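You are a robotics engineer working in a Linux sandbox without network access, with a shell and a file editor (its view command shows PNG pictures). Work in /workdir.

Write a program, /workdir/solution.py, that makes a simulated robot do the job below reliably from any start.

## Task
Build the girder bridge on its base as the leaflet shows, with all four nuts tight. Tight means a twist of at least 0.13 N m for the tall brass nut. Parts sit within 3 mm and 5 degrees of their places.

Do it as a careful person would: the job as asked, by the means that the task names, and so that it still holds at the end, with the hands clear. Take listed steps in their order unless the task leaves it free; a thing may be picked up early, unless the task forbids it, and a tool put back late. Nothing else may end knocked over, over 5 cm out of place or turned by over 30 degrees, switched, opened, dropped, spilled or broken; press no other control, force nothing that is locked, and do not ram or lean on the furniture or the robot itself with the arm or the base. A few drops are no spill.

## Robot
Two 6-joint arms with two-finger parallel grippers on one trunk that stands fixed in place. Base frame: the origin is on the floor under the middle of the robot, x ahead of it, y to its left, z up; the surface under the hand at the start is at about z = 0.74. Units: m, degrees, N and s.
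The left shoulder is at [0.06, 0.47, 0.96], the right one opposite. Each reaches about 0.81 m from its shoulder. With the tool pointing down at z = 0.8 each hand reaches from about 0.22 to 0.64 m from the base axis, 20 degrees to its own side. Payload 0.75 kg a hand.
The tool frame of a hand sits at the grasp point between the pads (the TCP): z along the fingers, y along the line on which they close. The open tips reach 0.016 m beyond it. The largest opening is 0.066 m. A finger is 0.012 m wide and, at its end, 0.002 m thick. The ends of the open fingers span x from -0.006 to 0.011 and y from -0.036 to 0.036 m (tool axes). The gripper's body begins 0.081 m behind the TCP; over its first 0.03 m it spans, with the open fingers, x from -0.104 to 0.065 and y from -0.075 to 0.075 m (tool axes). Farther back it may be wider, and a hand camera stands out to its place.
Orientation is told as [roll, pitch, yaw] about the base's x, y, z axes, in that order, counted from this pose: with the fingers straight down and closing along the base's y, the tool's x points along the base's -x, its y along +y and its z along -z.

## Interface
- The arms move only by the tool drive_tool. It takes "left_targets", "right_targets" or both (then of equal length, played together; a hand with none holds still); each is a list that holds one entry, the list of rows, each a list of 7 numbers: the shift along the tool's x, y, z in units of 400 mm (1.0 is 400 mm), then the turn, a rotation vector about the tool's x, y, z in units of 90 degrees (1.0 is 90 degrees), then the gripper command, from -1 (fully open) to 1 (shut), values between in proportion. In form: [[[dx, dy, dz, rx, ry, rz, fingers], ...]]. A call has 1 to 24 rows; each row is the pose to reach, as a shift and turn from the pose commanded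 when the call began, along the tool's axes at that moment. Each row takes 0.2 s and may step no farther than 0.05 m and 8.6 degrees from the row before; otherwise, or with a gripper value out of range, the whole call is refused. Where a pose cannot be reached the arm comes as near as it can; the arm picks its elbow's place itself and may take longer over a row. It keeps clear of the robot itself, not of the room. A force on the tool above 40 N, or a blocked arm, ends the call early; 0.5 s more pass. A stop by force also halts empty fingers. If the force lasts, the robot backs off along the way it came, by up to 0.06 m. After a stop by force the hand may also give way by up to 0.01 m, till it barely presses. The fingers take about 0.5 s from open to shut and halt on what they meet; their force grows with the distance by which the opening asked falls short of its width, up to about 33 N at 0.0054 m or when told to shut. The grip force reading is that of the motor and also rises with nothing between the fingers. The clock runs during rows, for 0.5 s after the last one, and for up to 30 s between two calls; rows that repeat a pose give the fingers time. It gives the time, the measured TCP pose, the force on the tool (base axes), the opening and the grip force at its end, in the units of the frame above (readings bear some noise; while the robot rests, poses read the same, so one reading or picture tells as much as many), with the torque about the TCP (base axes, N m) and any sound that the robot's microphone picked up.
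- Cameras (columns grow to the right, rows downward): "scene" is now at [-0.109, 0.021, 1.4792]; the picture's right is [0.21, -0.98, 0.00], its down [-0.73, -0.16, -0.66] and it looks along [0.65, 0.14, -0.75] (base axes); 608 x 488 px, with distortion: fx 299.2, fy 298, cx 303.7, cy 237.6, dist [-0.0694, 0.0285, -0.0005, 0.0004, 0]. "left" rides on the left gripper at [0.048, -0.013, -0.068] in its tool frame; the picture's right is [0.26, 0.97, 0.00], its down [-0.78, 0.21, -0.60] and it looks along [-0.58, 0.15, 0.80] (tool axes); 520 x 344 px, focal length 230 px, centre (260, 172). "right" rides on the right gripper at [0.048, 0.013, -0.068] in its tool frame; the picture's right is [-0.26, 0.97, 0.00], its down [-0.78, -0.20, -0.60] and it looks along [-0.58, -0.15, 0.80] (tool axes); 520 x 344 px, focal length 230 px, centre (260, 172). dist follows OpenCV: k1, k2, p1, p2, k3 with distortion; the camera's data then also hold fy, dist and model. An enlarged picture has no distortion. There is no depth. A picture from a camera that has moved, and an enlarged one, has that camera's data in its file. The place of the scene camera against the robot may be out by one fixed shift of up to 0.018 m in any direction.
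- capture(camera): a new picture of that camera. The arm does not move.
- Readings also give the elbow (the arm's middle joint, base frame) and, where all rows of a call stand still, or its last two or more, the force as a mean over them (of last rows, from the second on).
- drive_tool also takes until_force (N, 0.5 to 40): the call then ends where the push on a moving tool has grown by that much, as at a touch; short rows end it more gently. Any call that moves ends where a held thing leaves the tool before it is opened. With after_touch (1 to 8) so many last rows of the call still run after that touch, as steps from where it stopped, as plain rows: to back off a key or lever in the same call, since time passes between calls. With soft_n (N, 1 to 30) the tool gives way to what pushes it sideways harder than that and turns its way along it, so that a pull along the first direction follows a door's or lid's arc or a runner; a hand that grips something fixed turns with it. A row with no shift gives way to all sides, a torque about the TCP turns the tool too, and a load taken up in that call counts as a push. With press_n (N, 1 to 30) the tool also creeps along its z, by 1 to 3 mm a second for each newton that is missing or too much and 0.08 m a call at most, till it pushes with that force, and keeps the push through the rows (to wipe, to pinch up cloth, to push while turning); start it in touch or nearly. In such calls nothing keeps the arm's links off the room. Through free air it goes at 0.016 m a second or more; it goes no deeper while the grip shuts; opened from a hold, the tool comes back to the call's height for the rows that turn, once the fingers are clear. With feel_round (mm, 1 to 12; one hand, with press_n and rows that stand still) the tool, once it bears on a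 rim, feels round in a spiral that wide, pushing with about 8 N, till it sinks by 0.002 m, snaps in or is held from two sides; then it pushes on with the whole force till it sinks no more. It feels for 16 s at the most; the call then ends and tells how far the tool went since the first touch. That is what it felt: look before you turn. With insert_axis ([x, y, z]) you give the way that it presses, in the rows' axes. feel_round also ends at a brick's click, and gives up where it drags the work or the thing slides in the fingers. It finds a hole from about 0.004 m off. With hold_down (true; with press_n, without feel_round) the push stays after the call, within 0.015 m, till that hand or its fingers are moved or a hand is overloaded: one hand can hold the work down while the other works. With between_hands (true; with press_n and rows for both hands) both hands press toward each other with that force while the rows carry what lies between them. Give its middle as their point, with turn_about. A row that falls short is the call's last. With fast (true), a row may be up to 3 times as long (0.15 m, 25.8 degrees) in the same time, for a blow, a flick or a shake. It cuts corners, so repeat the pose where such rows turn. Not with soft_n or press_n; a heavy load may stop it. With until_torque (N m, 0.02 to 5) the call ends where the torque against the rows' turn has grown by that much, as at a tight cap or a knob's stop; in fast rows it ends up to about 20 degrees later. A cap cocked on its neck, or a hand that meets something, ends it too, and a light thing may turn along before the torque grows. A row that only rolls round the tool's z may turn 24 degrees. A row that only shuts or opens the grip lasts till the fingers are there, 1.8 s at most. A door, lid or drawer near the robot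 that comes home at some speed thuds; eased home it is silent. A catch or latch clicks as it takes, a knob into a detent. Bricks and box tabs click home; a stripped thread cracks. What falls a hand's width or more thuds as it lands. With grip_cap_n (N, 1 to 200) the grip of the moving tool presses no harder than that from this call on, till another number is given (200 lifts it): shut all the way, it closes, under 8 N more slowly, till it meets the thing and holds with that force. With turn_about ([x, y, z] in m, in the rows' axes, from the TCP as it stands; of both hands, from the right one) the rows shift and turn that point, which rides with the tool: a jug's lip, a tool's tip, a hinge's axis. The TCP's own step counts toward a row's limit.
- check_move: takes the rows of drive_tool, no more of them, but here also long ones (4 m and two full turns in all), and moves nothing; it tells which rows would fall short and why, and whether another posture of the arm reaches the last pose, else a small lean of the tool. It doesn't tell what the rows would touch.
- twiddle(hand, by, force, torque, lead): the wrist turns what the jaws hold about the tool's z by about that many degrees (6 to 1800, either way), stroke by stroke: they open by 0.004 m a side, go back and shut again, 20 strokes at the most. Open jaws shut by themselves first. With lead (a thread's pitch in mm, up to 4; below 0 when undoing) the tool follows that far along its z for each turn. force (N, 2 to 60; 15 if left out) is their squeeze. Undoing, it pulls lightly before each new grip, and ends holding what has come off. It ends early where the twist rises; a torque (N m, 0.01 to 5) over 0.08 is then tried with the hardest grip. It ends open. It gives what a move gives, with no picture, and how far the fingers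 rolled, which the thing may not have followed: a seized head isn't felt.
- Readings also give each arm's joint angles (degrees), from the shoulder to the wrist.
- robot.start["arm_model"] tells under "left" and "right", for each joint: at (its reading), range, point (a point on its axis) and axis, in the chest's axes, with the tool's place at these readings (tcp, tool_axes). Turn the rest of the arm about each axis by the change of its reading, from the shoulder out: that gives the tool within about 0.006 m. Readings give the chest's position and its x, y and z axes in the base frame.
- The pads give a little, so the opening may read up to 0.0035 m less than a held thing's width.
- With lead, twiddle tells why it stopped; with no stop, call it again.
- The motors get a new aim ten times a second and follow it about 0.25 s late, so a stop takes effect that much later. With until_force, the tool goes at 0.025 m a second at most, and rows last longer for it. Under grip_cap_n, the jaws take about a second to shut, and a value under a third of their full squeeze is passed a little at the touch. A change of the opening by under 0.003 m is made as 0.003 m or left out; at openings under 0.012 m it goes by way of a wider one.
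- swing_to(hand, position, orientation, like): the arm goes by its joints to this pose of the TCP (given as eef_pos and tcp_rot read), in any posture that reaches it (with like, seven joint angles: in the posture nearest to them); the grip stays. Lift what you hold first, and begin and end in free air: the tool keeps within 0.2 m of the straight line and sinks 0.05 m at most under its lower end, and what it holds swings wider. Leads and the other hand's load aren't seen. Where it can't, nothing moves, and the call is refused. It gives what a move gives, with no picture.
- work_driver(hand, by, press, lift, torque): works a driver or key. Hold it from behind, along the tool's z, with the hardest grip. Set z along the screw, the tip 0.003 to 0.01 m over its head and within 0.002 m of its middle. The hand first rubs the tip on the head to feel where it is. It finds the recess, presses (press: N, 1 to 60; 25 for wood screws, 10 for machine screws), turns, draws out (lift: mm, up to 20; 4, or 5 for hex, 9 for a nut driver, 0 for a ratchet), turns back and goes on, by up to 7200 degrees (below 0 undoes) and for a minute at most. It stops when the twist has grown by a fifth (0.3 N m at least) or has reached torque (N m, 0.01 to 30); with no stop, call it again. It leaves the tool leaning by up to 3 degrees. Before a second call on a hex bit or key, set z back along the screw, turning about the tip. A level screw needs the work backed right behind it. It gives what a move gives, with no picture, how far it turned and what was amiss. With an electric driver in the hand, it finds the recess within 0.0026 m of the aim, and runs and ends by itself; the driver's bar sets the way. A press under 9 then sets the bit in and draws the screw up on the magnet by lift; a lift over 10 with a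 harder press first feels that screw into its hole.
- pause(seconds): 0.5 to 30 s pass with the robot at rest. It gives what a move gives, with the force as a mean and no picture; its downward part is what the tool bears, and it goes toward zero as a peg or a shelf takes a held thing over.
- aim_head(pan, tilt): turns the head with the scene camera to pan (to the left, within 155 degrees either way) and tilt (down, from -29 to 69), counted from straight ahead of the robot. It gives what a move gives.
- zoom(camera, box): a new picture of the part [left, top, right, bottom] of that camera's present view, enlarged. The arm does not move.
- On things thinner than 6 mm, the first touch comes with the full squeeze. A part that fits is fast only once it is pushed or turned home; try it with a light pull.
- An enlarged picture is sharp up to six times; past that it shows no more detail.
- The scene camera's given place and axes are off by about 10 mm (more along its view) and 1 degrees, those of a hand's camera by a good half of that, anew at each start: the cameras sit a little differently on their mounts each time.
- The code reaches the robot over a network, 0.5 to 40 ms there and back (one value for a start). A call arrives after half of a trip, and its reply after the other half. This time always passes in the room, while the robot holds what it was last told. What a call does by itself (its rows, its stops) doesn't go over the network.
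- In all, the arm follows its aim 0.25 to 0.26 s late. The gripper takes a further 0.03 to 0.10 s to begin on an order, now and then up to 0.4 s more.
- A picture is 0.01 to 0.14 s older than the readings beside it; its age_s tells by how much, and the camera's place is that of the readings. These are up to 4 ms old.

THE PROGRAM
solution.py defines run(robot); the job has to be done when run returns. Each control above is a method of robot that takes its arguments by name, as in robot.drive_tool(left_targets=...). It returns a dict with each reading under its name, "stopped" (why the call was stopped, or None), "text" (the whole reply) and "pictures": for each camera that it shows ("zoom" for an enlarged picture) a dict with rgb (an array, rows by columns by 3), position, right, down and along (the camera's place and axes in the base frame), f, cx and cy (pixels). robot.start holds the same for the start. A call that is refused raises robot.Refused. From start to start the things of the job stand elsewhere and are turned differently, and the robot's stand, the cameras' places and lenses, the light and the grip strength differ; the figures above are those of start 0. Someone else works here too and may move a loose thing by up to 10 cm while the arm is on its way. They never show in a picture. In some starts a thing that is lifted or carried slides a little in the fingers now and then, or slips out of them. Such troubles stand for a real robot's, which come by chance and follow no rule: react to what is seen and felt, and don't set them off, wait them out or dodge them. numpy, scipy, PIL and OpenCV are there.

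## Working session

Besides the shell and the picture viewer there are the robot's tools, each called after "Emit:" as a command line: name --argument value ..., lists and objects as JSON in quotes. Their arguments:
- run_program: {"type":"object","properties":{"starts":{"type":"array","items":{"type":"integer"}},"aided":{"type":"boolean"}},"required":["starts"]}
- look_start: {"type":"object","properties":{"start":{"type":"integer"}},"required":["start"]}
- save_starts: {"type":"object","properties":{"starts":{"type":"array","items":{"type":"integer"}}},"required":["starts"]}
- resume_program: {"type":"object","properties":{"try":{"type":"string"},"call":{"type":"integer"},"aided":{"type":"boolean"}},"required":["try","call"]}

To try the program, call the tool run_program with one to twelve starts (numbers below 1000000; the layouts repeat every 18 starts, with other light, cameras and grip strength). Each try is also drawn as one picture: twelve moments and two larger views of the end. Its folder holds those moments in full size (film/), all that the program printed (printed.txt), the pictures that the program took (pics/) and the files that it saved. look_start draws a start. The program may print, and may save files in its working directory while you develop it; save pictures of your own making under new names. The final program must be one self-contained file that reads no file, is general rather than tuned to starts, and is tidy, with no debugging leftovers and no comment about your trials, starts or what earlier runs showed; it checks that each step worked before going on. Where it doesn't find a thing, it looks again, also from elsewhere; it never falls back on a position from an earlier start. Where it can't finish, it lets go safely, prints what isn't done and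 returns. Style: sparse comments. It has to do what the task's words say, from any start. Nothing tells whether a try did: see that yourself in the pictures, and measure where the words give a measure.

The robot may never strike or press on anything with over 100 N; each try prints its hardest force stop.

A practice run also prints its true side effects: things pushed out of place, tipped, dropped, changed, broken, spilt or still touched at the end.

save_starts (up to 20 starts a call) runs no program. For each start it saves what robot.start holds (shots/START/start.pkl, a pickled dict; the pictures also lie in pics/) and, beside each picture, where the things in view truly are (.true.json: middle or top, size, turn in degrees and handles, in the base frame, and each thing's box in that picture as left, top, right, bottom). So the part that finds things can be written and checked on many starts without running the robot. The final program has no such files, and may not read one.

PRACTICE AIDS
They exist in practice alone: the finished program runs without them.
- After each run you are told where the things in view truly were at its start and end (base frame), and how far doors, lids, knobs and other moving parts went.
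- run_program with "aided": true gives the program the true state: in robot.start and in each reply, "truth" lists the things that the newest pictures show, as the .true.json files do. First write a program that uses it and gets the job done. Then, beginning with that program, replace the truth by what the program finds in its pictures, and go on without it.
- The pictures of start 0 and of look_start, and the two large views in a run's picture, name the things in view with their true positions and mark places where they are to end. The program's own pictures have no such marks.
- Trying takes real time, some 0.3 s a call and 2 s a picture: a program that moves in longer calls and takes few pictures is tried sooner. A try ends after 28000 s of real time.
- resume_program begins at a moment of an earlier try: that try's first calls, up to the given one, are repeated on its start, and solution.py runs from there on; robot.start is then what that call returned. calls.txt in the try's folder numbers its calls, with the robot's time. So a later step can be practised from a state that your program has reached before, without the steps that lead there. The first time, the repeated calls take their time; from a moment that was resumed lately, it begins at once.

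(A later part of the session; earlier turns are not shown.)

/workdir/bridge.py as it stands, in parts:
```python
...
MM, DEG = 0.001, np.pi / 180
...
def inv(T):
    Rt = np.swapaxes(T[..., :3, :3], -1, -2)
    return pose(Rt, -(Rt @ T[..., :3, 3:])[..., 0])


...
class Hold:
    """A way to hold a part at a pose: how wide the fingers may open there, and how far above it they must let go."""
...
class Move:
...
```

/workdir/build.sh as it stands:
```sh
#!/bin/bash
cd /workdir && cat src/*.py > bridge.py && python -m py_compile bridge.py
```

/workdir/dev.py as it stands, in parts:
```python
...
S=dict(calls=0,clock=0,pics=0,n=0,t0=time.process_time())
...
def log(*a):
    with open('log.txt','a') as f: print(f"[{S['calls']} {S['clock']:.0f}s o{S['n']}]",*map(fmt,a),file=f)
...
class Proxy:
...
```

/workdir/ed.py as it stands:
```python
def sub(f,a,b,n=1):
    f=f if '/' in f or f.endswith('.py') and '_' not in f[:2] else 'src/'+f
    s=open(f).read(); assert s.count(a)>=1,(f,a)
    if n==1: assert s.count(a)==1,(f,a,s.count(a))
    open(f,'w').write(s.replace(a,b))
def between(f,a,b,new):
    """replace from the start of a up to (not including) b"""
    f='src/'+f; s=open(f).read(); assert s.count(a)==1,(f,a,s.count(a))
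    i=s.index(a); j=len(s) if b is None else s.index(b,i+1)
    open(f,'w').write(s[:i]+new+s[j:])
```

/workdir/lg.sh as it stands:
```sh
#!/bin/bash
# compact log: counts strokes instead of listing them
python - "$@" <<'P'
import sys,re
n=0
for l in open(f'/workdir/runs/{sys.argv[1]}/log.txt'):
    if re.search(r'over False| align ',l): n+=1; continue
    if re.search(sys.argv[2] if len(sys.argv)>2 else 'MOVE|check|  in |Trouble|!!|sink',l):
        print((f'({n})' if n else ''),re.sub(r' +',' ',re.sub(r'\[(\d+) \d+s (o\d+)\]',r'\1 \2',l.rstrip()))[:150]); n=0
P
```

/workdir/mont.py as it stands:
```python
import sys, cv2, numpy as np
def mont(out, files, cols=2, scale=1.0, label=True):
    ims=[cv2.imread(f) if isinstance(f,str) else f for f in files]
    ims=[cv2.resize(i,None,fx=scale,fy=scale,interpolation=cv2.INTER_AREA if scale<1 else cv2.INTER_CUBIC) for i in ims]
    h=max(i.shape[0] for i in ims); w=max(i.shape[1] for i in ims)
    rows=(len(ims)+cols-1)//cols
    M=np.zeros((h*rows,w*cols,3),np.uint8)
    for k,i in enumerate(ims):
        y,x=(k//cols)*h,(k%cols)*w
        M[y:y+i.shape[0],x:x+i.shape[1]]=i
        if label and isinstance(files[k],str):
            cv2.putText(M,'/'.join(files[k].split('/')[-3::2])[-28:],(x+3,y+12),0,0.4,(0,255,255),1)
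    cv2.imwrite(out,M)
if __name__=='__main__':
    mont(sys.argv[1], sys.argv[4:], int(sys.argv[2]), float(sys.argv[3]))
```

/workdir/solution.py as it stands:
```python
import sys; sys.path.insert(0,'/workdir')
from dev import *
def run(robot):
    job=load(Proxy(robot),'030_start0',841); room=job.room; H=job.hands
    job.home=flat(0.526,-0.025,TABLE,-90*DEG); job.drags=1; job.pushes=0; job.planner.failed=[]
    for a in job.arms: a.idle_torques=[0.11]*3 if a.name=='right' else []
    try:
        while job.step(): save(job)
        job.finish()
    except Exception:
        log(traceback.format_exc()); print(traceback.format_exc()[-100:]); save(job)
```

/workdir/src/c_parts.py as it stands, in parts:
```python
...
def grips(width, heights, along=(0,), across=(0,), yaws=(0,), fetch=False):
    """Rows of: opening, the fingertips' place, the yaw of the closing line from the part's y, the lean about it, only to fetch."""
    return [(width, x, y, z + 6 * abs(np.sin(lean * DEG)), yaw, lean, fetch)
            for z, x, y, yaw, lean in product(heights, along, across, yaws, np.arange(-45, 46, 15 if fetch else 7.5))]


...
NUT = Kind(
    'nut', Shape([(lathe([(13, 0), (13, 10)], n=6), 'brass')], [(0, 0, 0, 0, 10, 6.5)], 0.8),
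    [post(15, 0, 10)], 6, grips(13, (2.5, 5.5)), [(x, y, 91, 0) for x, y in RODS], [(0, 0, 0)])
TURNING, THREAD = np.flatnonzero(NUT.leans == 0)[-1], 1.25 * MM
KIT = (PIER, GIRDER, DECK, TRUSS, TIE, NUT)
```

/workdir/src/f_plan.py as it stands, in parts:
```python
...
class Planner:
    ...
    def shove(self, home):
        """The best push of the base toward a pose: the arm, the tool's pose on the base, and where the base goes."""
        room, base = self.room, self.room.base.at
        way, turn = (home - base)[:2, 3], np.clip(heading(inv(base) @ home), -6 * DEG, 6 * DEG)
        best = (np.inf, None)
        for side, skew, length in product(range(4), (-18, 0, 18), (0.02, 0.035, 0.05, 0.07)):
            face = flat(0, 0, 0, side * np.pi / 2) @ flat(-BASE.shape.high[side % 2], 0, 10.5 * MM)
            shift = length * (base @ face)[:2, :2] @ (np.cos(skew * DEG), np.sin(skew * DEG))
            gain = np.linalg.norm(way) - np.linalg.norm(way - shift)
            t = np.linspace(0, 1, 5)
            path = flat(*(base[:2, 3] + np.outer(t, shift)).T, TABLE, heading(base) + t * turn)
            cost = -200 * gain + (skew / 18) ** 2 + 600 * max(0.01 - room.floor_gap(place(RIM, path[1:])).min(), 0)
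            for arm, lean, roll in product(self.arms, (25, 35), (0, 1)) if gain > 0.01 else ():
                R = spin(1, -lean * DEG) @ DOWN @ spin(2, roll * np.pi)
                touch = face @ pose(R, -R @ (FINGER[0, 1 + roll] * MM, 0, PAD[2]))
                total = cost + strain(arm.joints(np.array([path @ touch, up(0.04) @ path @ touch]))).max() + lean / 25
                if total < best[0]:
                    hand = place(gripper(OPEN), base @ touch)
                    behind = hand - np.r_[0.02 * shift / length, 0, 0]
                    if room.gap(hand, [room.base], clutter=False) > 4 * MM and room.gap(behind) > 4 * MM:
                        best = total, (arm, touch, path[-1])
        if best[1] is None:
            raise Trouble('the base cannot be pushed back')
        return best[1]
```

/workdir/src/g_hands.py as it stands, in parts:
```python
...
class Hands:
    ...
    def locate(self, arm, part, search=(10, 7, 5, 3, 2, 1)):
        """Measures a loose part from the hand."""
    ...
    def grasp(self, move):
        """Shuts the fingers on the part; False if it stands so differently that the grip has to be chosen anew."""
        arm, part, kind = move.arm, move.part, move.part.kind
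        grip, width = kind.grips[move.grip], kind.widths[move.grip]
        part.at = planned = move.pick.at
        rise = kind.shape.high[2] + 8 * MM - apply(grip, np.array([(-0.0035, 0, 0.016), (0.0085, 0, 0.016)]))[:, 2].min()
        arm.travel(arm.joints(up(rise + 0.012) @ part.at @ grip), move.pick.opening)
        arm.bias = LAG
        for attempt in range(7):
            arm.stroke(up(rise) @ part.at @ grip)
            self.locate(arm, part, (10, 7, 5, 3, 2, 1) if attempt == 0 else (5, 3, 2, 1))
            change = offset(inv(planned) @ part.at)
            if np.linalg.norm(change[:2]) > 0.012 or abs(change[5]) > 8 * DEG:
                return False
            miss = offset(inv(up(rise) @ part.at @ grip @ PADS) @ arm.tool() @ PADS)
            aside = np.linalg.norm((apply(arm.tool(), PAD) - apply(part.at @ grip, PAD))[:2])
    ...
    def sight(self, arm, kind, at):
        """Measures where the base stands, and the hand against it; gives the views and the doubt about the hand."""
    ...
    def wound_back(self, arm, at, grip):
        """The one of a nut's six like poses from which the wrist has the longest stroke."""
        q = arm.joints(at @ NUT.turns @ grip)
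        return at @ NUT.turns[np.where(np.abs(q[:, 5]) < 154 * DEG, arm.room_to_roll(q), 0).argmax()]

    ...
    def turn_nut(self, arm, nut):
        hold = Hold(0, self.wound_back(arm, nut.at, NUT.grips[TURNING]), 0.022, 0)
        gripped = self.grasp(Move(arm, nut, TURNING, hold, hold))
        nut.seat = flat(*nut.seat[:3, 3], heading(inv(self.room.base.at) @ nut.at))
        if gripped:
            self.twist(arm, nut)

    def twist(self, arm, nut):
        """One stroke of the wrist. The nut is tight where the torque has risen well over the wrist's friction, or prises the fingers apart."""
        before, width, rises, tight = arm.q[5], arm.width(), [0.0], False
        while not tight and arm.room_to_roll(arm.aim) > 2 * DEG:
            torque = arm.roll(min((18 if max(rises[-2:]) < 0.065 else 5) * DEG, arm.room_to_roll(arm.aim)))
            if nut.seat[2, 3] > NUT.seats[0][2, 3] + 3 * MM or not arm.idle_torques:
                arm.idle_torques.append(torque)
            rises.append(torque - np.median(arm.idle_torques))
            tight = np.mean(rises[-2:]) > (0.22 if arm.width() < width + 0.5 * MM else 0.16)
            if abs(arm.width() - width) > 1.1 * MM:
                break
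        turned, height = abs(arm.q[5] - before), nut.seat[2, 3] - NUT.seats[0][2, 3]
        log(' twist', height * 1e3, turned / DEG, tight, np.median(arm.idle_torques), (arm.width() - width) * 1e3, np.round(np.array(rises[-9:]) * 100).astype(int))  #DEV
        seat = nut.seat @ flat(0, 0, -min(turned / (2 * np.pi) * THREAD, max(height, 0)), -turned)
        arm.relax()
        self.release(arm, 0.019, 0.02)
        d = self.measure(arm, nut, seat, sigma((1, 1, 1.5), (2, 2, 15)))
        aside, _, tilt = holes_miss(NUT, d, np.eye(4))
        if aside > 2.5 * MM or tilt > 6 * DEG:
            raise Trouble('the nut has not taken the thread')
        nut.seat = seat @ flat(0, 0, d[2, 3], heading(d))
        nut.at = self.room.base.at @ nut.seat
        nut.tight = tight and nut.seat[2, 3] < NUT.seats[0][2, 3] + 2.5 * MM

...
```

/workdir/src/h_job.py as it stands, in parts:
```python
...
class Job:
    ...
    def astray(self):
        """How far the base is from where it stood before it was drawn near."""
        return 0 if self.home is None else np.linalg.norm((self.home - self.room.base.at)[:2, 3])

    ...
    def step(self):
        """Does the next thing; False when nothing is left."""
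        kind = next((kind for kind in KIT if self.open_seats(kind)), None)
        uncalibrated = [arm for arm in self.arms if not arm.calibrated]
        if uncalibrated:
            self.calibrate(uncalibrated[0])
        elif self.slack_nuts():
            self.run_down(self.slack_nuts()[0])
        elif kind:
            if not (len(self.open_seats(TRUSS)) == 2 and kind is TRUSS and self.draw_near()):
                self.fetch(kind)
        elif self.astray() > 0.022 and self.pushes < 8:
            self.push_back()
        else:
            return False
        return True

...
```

Emit:
resume_program --try "030_start0" --call 841

```text
start 0: the program ran to its end; ended at 1264 s after 76 calls; force stops 0; side effects: none; picture: runs/032_start0/film.png
truly, at the start (base frame, m): bridge base middle [0.528, -0.025, 0.798], turned -90.0 degrees; cream pier middle [0.651, 0.213, 0.758], turned 172.0 degrees; cream pier middle [0.695, 0.276, 0.758], turned -94.0 degrees; cream pier middle [0.559, 0.312, 0.758], turned -140.0 degrees; cream pier middle [0.624, 0.13, 0.758], turned 175.0 degrees; green cross girder middle [0.527, 0.168, 0.75], turned 3.0 degrees; green cross girder middle [0.368, 0.154, 0.75], turned -14.0 degrees; blue bridge deck middle [0.413, -0.025, 0.746], turned -90.0 degrees; red side truss middle [0.352, -0.072, 0.77], turned 83.0 degrees; red side truss middle [0.284, 0.038, 0.77], turned 91.0 degrees; yellow top tie middle [0.3, 0.303, 0.746], turned -102.0 degrees; yellow top tie middle [0.406, 0.326, 0.746], turned -105.0 degrees; yellow top tie middle [0.744, 0.364, 0.746], turned 18.0 degrees; yellow top tie middle [0.351, 0.269, 0.746], turned -88.0 degrees; tall brass nut middle [0.476, -0.239, 0.745], turned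 135.0 degrees; tall brass nut middle [0.542, -0.232, 0.745], turned -141.0 degrees
truly, at the end (base frame, m): bridge base middle [0.428, 0.008, 0.798], turned -93.0 degrees; cream pier middle [0.462, -0.095, 0.774], turned 153.0 degrees; cream pier middle [0.386, -0.092, 0.774], turned -126.0 degrees; cream pier middle [0.395, 0.111, 0.774], turned -173.0 degrees; cream pier middle [0.471, 0.108, 0.774], turned 140.0 degrees; green cross girder middle [0.433, 0.11, 0.792], turned -3.0 degrees; green cross girder middle [0.423, -0.093, 0.792], turned 177.0 degrees; blue bridge deck middle [0.428, 0.009, 0.799], turned -93.0 degrees; red side truss middle [0.467, 0.006, 0.824], turned 87.0 degrees; red side truss middle [0.39, 0.009, 0.824], turned 87.0 degrees; yellow top tie middle [0.43, 0.041, 0.851], turned -3.0 degrees; yellow top tie middle [0.427, -0.027, 0.851], turned 177.0 degrees; yellow top tie middle [0.424, -0.094, 0.851], turned -3.0 degrees; yellow top tie middle [0.433, 0.109, 0.851], turned -2.0 degrees; tall brass nut middle [0.386, -0.092, 0.852], turned -131.0 degrees; tall brass nut middle [0.542, -0.232, 0.745], turned -141.0 degrees
  raise Trouble(f'the {kind.name} is not where it was')
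bridge.Trouble: the nut is not where it was
```

```bash
cd /workdir && ./lg.sh 032_start0 'MOVE|check|  in |Trouble|!!|twist|tq|width|locate|base' | tail -30
```

```text
 846 o3 locate nut 0.79 [0.7 0. 1. 0. 0. 0.1]
(1) 848 o4 locate nut 0.78 [-0.2 -0.3 0.2 0. 0. -0.1]
(1) 850 o4 width 12.00 13.00 32.50
 861 o4 twist 0.93 119.11 True 0.11 0.00 [ 0 0 8 9 18 14 19 24 23]
 867 o5 base 4 0.79 [ 0.2 -0.1 0. -0. 0. 0.1] hand [-0.3 0.2 -0.7 0.4 0.5 0.1]
 867 o8 check 0.70 [-0.1 0.7 1.2 -0.2 -0.6 3.9]
 867 o8 MOVE nut r lean 0 pad [-2.5 0. 5.5] c 1.0=0.0+0.9 drop 7 [ 569.5 -284. ]->[464.1 -90.8 846.3] SEAT
 870 o11 locate nut 1.00 [-0.3 -0.8 1.5 -0. 0. -4.1]
(1) 872 o12 locate nut 1.00 [-0.3 -0.2 -0. -0. 0. 0.2]
(1) 874 o12 width 12.00 13.00 32.60
 882 o14 base 4 0.79 [ 0.1 -0.1 0. -0. 0. -0.1] hand [ 0.5 -0.4 0.7 0. -0.1 -0.1]
(2) 887 o16 base 4 0.78 [-0. 0. 0. -0. 0. -0.] hand [ 0.3 -0.6 0.6 0. -0.1 -0. ]
 892 o18 base 4 0.78 [-0.1 0.1 0. -0. 0. 0. ] hand [ 0.2 -0.6 1. 0.1 -0. -0.1]
 892 o19 in 0.15 -3.13 6.87 0.69
 907 o19 twist 6.87 260.11 False 0.11 0.00 [ 4 4 -2 3 4 -2 -1 0 4]
 913 o20 base 4 0.80 [-0.1 -0. 0. -0. 0. 0. ] hand [ 1.1 0.4 0.6 -0.1 -0.2 -0. ]
 913 o23 check 0.97 [-0.4 -0.3 0.3 0.2 -0.3 -0.2]
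 917 o26 locate nut 0.42 [-4.3 5.7 -0.1 0. -0. 18.5]
  self.locate(arm, part, (10, 7, 5, 3, 2, 1) if attempt == 0 else (5, 3, 2, 1))
  File "/workdir/bridge.py", line 1376, in locate
  raise Trouble(f'the {kind.name} is not where it was')
 bridge.Trouble: the nut is not where it was
```

```bash
cd /workdir && python - <<'P'
import cv2,numpy as np
from mont import mont
ims=[cv2.imread(f'runs/032_start0/o/{n}.jpg')[:344,-520:] for n in (8,23,24,26)]
mont('v/a.png',ims,2,0.9)
P
```

```text
(no output)
```

View /workdir/v/a.png

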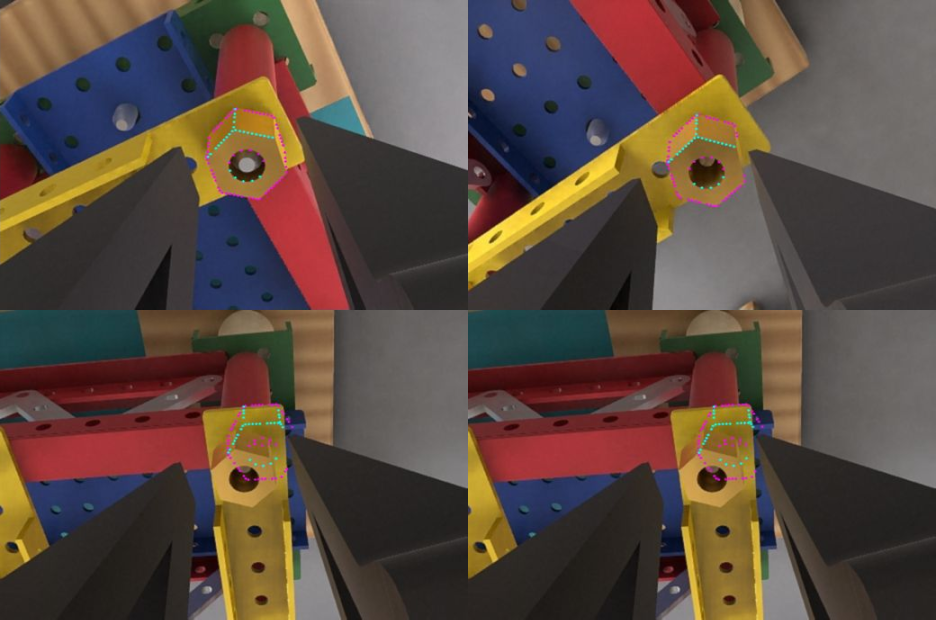

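```bash
cd /workdir && python - <<'P'
from ed import *
sub('g_hands.py',"""        part.at = planned = move.pick.at
""","""        part.at = planned = move.pick.at
        if part.seat is not None:
            part.seat = inv(self.room.base.at) @ planned
""")
sub('g_hands.py',"""            self.locate(arm, part, (10, 7, 5, 3, 2, 1) if attempt == 0 else (5, 3, 2, 1))
""","""            if part.seat is None:
                self.locate(arm, part, (10, 7, 5, 3, 2, 1) if attempt == 0 else (5, 3, 2, 1))
            elif attempt % 3 == 0:
                self.sight(arm, kind, part.at)
""")
between('g_hands.py',"        hold = Hold(0, self.wound_back(arm, nut.at","    def twist",'''        hold = Hold(0, self.wound_back(arm, nut.at, NUT.grips[TURNING]), 0.021, 0)
        if self.grasp(Move(arm, nut, TURNING, hold, hold)):
            self.twist(arm, nut)

''')
sub('c_parts.py',"grips(13, (2.5, 5.5)), ","grips(13, (2.5,)) + [(13, 0, 0, 5.5, 0, 0, False)], ")
sub('c_parts.py',"TURNING, THREAD = np.flatnonzero(NUT.leans == 0)[-1], 1.25 * MM\n","TURNING, THREAD = len(NUT.grips) - 1, 1.25 * MM\nNUT.effort[TURNING] = np.inf  # this grip clears the tie, but is too shallow to carry by\n")
P
./build.sh; ls runs/032_start0/ck; sed -i "s/'030_start0',841/'032_start0',913/; /job.home=/d; /idle_torques/d" solution.py; cat solution.py
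```

```text
867.pkl
913.pkl
917.pkl
start.pkl
import sys; sys.path.insert(0,'/workdir')
from dev import *
def run(robot):
    job=load(Proxy(robot),'032_start0',913); room=job.room; H=job.hands
    try:
        while job.step(): save(job)
        job.finish()
    except Exception:
        log(traceback.format_exc()); print(traceback.format_exc()[-100:]); save(job)
```

Emit:
resume_program --try "032_start0" --call 913

```text
start 0: the program ran to its end; ended at 2378 s after 879 calls; force stops 0; side effects: none; picture: runs/033_start0/film.png
truly, at the start (base frame, m): bridge base middle [0.528, -0.025, 0.798], turned -90.0 degrees; cream pier middle [0.651, 0.213, 0.758], turned 172.0 degrees; cream pier middle [0.695, 0.276, 0.758], turned -94.0 degrees; cream pier middle [0.559, 0.312, 0.758], turned -140.0 degrees; cream pier middle [0.624, 0.13, 0.758], turned 175.0 degrees; green cross girder middle [0.527, 0.168, 0.75], turned 3.0 degrees; green cross girder middle [0.368, 0.154, 0.75], turned -14.0 degrees; blue bridge deck middle [0.413, -0.025, 0.746], turned -90.0 degrees; red side truss middle [0.352, -0.072, 0.77], turned 83.0 degrees; red side truss middle [0.284, 0.038, 0.77], turned 91.0 degrees; yellow top tie middle [0.3, 0.303, 0.746], turned -102.0 degrees; yellow top tie middle [0.406, 0.326, 0.746], turned -105.0 degrees; yellow top tie middle [0.744, 0.364, 0.746], turned 18.0 degrees; yellow top tie middle [0.351, 0.269, 0.746], turned -88.0 degrees; tall brass nut middle [0.476, -0.239, 0.745], turned 135.0 degrees; tall brass nut middle [0.542, -0.232, 0.745], turned -141.0 degrees
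truly, at the end (base frame, m): bridge base middle [0.512, -0.023, 0.798], turned -88.0 degrees; cream pier middle [0.478, -0.126, 0.774], turned -122.0 degrees; cream pier middle [0.472, 0.077, 0.774], turned -169.0 degrees; cream pier middle [0.548, 0.08, 0.774], turned 144.0 degrees; green cross girder middle [0.509, 0.079, 0.792], turned 2.0 degrees; green cross girder middle [0.515, -0.124, 0.792], turned -178.0 degrees; blue bridge deck middle [0.512, -0.022, 0.799], turned -88.0 degrees; red side truss middle [0.551, -0.022, 0.824], turned 92.0 degrees; red side truss middle [0.475, -0.025, 0.824], turned 92.0 degrees; yellow top tie middle [0.511, 0.011, 0.851], turned 2.0 degrees; yellow top tie middle [0.513, -0.057, 0.851], turned -178.0 degrees; yellow top tie middle [0.516, -0.125, 0.851], turned 2.0 degrees; yellow top tie middle [0.509, 0.078, 0.851], turned 2.0 degrees; tall brass nut middle [0.477, -0.126, 0.852], turned -126.0 degrees; tall brass nut middle [0.554, -0.124, 0.852], turned 172.0 degrees; tall brass nut middle [0.471, 0.077, 0.852], turned -2.0 degrees
The bridge is built and its four nuts are tight.
```

```bash
cd /workdir; ./lg.sh 033_start0 'MOVE|  in |Trouble|!!|twist.*True|PUSH|set down|survey' | tail -40; grep -c twist runs/033_start0/log.txt; grep haul runs/033_start0/log.txt | cut -c1-150 | head -10
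```

```text
(14) 1133 o31 twist 1.25 114.02 True 0.12 0.30 [-3 4 5 8 10 19 17 23 30]
 1139 o35 MOVE nut r lean 0 pad [-2.5 0. 2.5] c 1.9=0.0+0.0 drop 0 [ 457. -295.]->[295. 0. 740.]
(1) 1144 o39 MOVE nut r lean 0 pad [-2.5 0. 2.5] c 1.9=0.0+0.0 drop 0 [ 456.7 -295.4]->[295. 0. 740.]
(2) 1162 o45 set down 1.18 [-0.6 -0.8 0.7 -0.3 -0.1 0.2]
 1165 o48 MOVE nut l lean 0 pad [-2.5 0. 2.5] c 0.9=0.0+0.9 drop 7 [295. -0.8]->[397.7 115. 847.3] SEAT
(2) 1189 o58 in 0.28 -4.68 5.32 0.83
(9) 1422 o93 twist 0.41 76.76 True 0.12 0.30 [ 0 -3 -1 6 21 25]
 1428 o97 MOVE nut r lean 0 pad [-2.5 0. 2.5] c 2.2=0.0+0.0 drop 0 [ 543.6 -227.9]->[295. 0. 740.]
(1) 1445 o102 set down 1.34 [-0.4 -1.2 0.9 -0.2 -0.3 0.5]
 1448 o105 MOVE nut l lean 0 pad [-2.5 0. 2.5] c 1.2=0.0+1.2 drop 7 [295.9 -0.9]->[474.8 110.7 847.2] SEAT
(3) 1474 o115 in 0.28 -3.35 6.65 0.58
(7) 1705 o150 twist 0.40 86.07 True 0.12 0.00 [ 0 3 -1 5 17 19 21 24]
 1724 o154 survey [430.3 11.5] -93.39 missing [0, 0, 0, 0, 0, 0]
 1724 o154 PUSH left [430.3 11.5] [495.5 -14. ] [526. -25.] 3.39
 1748 o158 PUSH left [498.6 10.4] [509.1 -23. ] [526. -25.] 0.50
 1770 o161 PUSH right [498.7 -18.3] [518.7 -17.9] [526. -25.] -1.11
23
[1733 2301s o155]  haul [ 3.6  2.8 -0. ] [0. 0. 0.] [-0.2 -0.1  0.4] [-4.5, 9.1, 2.6] 66.00
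[1734 2303s o155]  haul [10.2  5.7  1.6] [1.4 1.1 0. ] [0.4 0.6 1.2] [-8.9, 10.6, 3.1] 66.00
[1735 2304s o155]  haul [21.4 10.5  3.4] [5.5 3.4 0.6] [0.5 1.1 1.9] [-13.6, 11.5, 3.3] 66.00
[1736 2306s o155]  haul [6.9 4.1 1.2] [14.1  7.6  3. ] [0.4 0.8 2.1] [-13.3, 12.3, 3.3] 66.00
[1737 2308s o155]  haul [14.6  8.5  2.4] [16.8  9.2  3.2] [0.5 1.3 2. ] [-15.5, 12.6, 2.4] 66.00
[1738 2310s o155]  haul [-2.2 -0.3 -0.9] [22.7 12.6  4.6] [0.5 0.9 1.2] [-12.9, 12.9, 3.0] 66.00
[1739 2311s o155]  haul [-4.4 -2.1 -1. ] [21.8 12.5  4.6] [0.4 1.  1.3] [-13.1, 12.6, 3.7] 66.00
[1740 2312s o155]  haul [-4.3 -3.2  0.3] [20.  11.7  4.6] [0.2 1.  1.4] [3.6, -13.2, -3.1] 66.00
[1741 2312s o155]  haul [-4.2 -2.9 -0.7] [18.3 10.4  4.6] [0.2 0.9 1.2] [-10.2, 11.1, 3.0] 66.00
[1742 2313s o155]  haul [-4.3 -2.4 -0.8] [16.7  9.2  4.6] [0.1 0.9 1.2] [-10.7, 14.0, 3.3] 66.00
```

View /workdir/runs/033_start0/film.png

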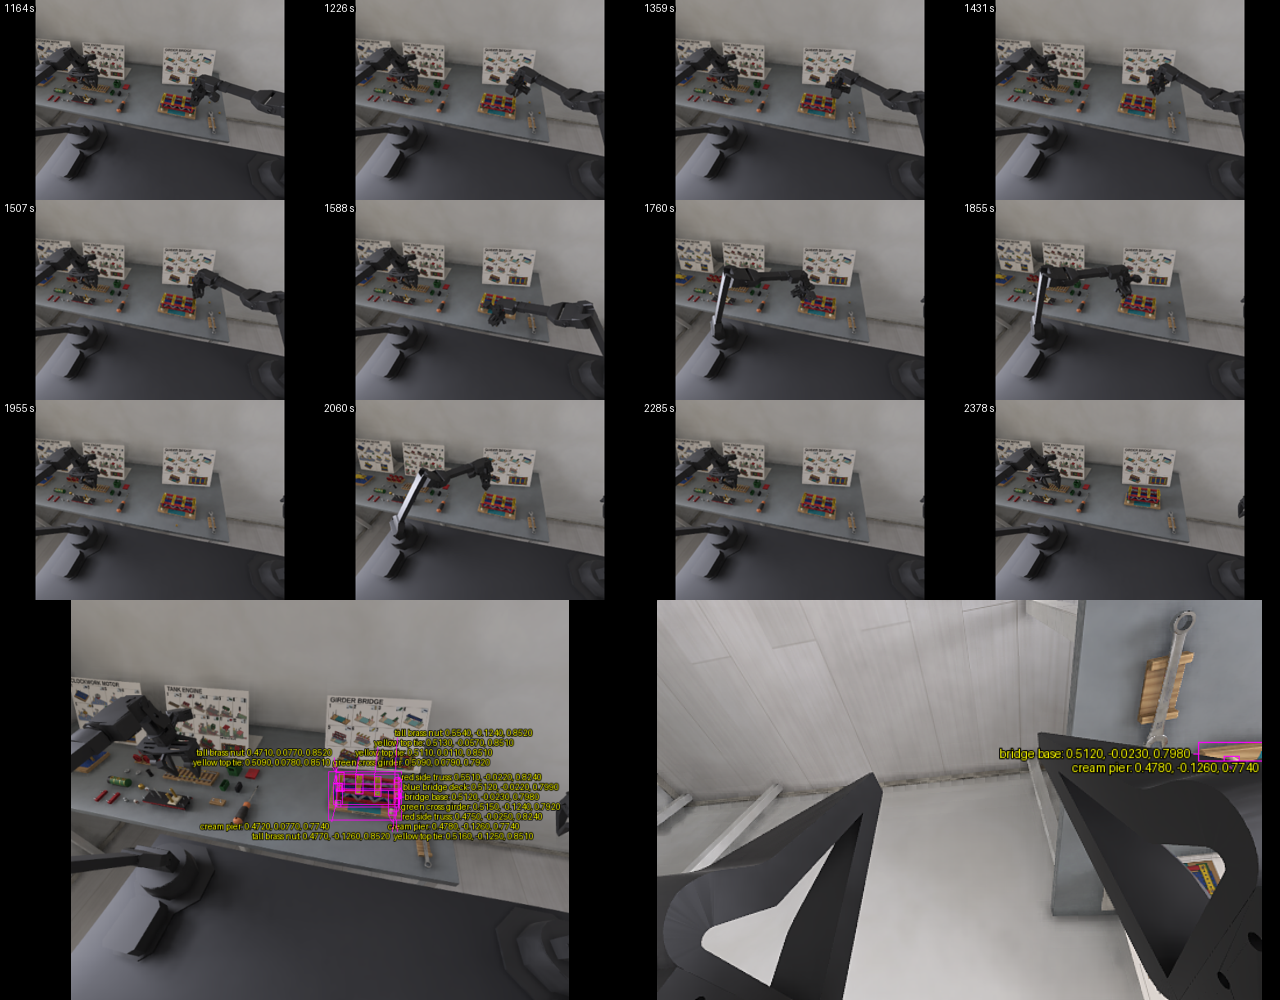

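```bash
cd /workdir && df -h /workdir | tail -1; du -sh runs runs/033_start0/* | sort -h | tail -8; free -m | head -2; python - <<'P'
from ed import *
sub('f_plan.py',"for side, skew, length in product(range(4), (-18, 0, 18), (0.02, 0.035, 0.05, 0.07)):","for side, length in product(range(4), (0.02, 0.035, 0.05, 0.07)):")
sub('f_plan.py',"shift = length * (base @ face)[:2, :2] @ (np.cos(skew * DEG), np.sin(skew * DEG))","shift = length * (base @ face)[:2, 0]")
sub('f_plan.py',"cost = -200 * gain + (skew / 18) ** 2 + 600","cost = -200 * gain + 600")
sub('f_plan.py',"if gain > 0.01 else ()","if gain > 4 * MM else ()")
sub('h_job.py',"self.astray() > 0.022","self.astray() > 0.025")
P
./build.sh; cat > solution.py <<'P'
import sys; sys.path.insert(0,'/workdir')
from dev import *
def run(robot):
    try: bridge.run(Proxy(robot))
    except Exception:
        log(traceback.format_exc()); print(traceback.format_exc()[-200:])
    import resource; log('END cpu',time.process_time()-S['t0'],'MB',resource.getrusage(0).ru_maxrss/1e3)
P
cp solution.py full.py
```

```text
/dev/vda        252G  3.2G   79G   4% /
1.7G	runs
               total        used        free      shared  buff/cache   available
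Mem:            3984         269        3786          13         107        3715
```

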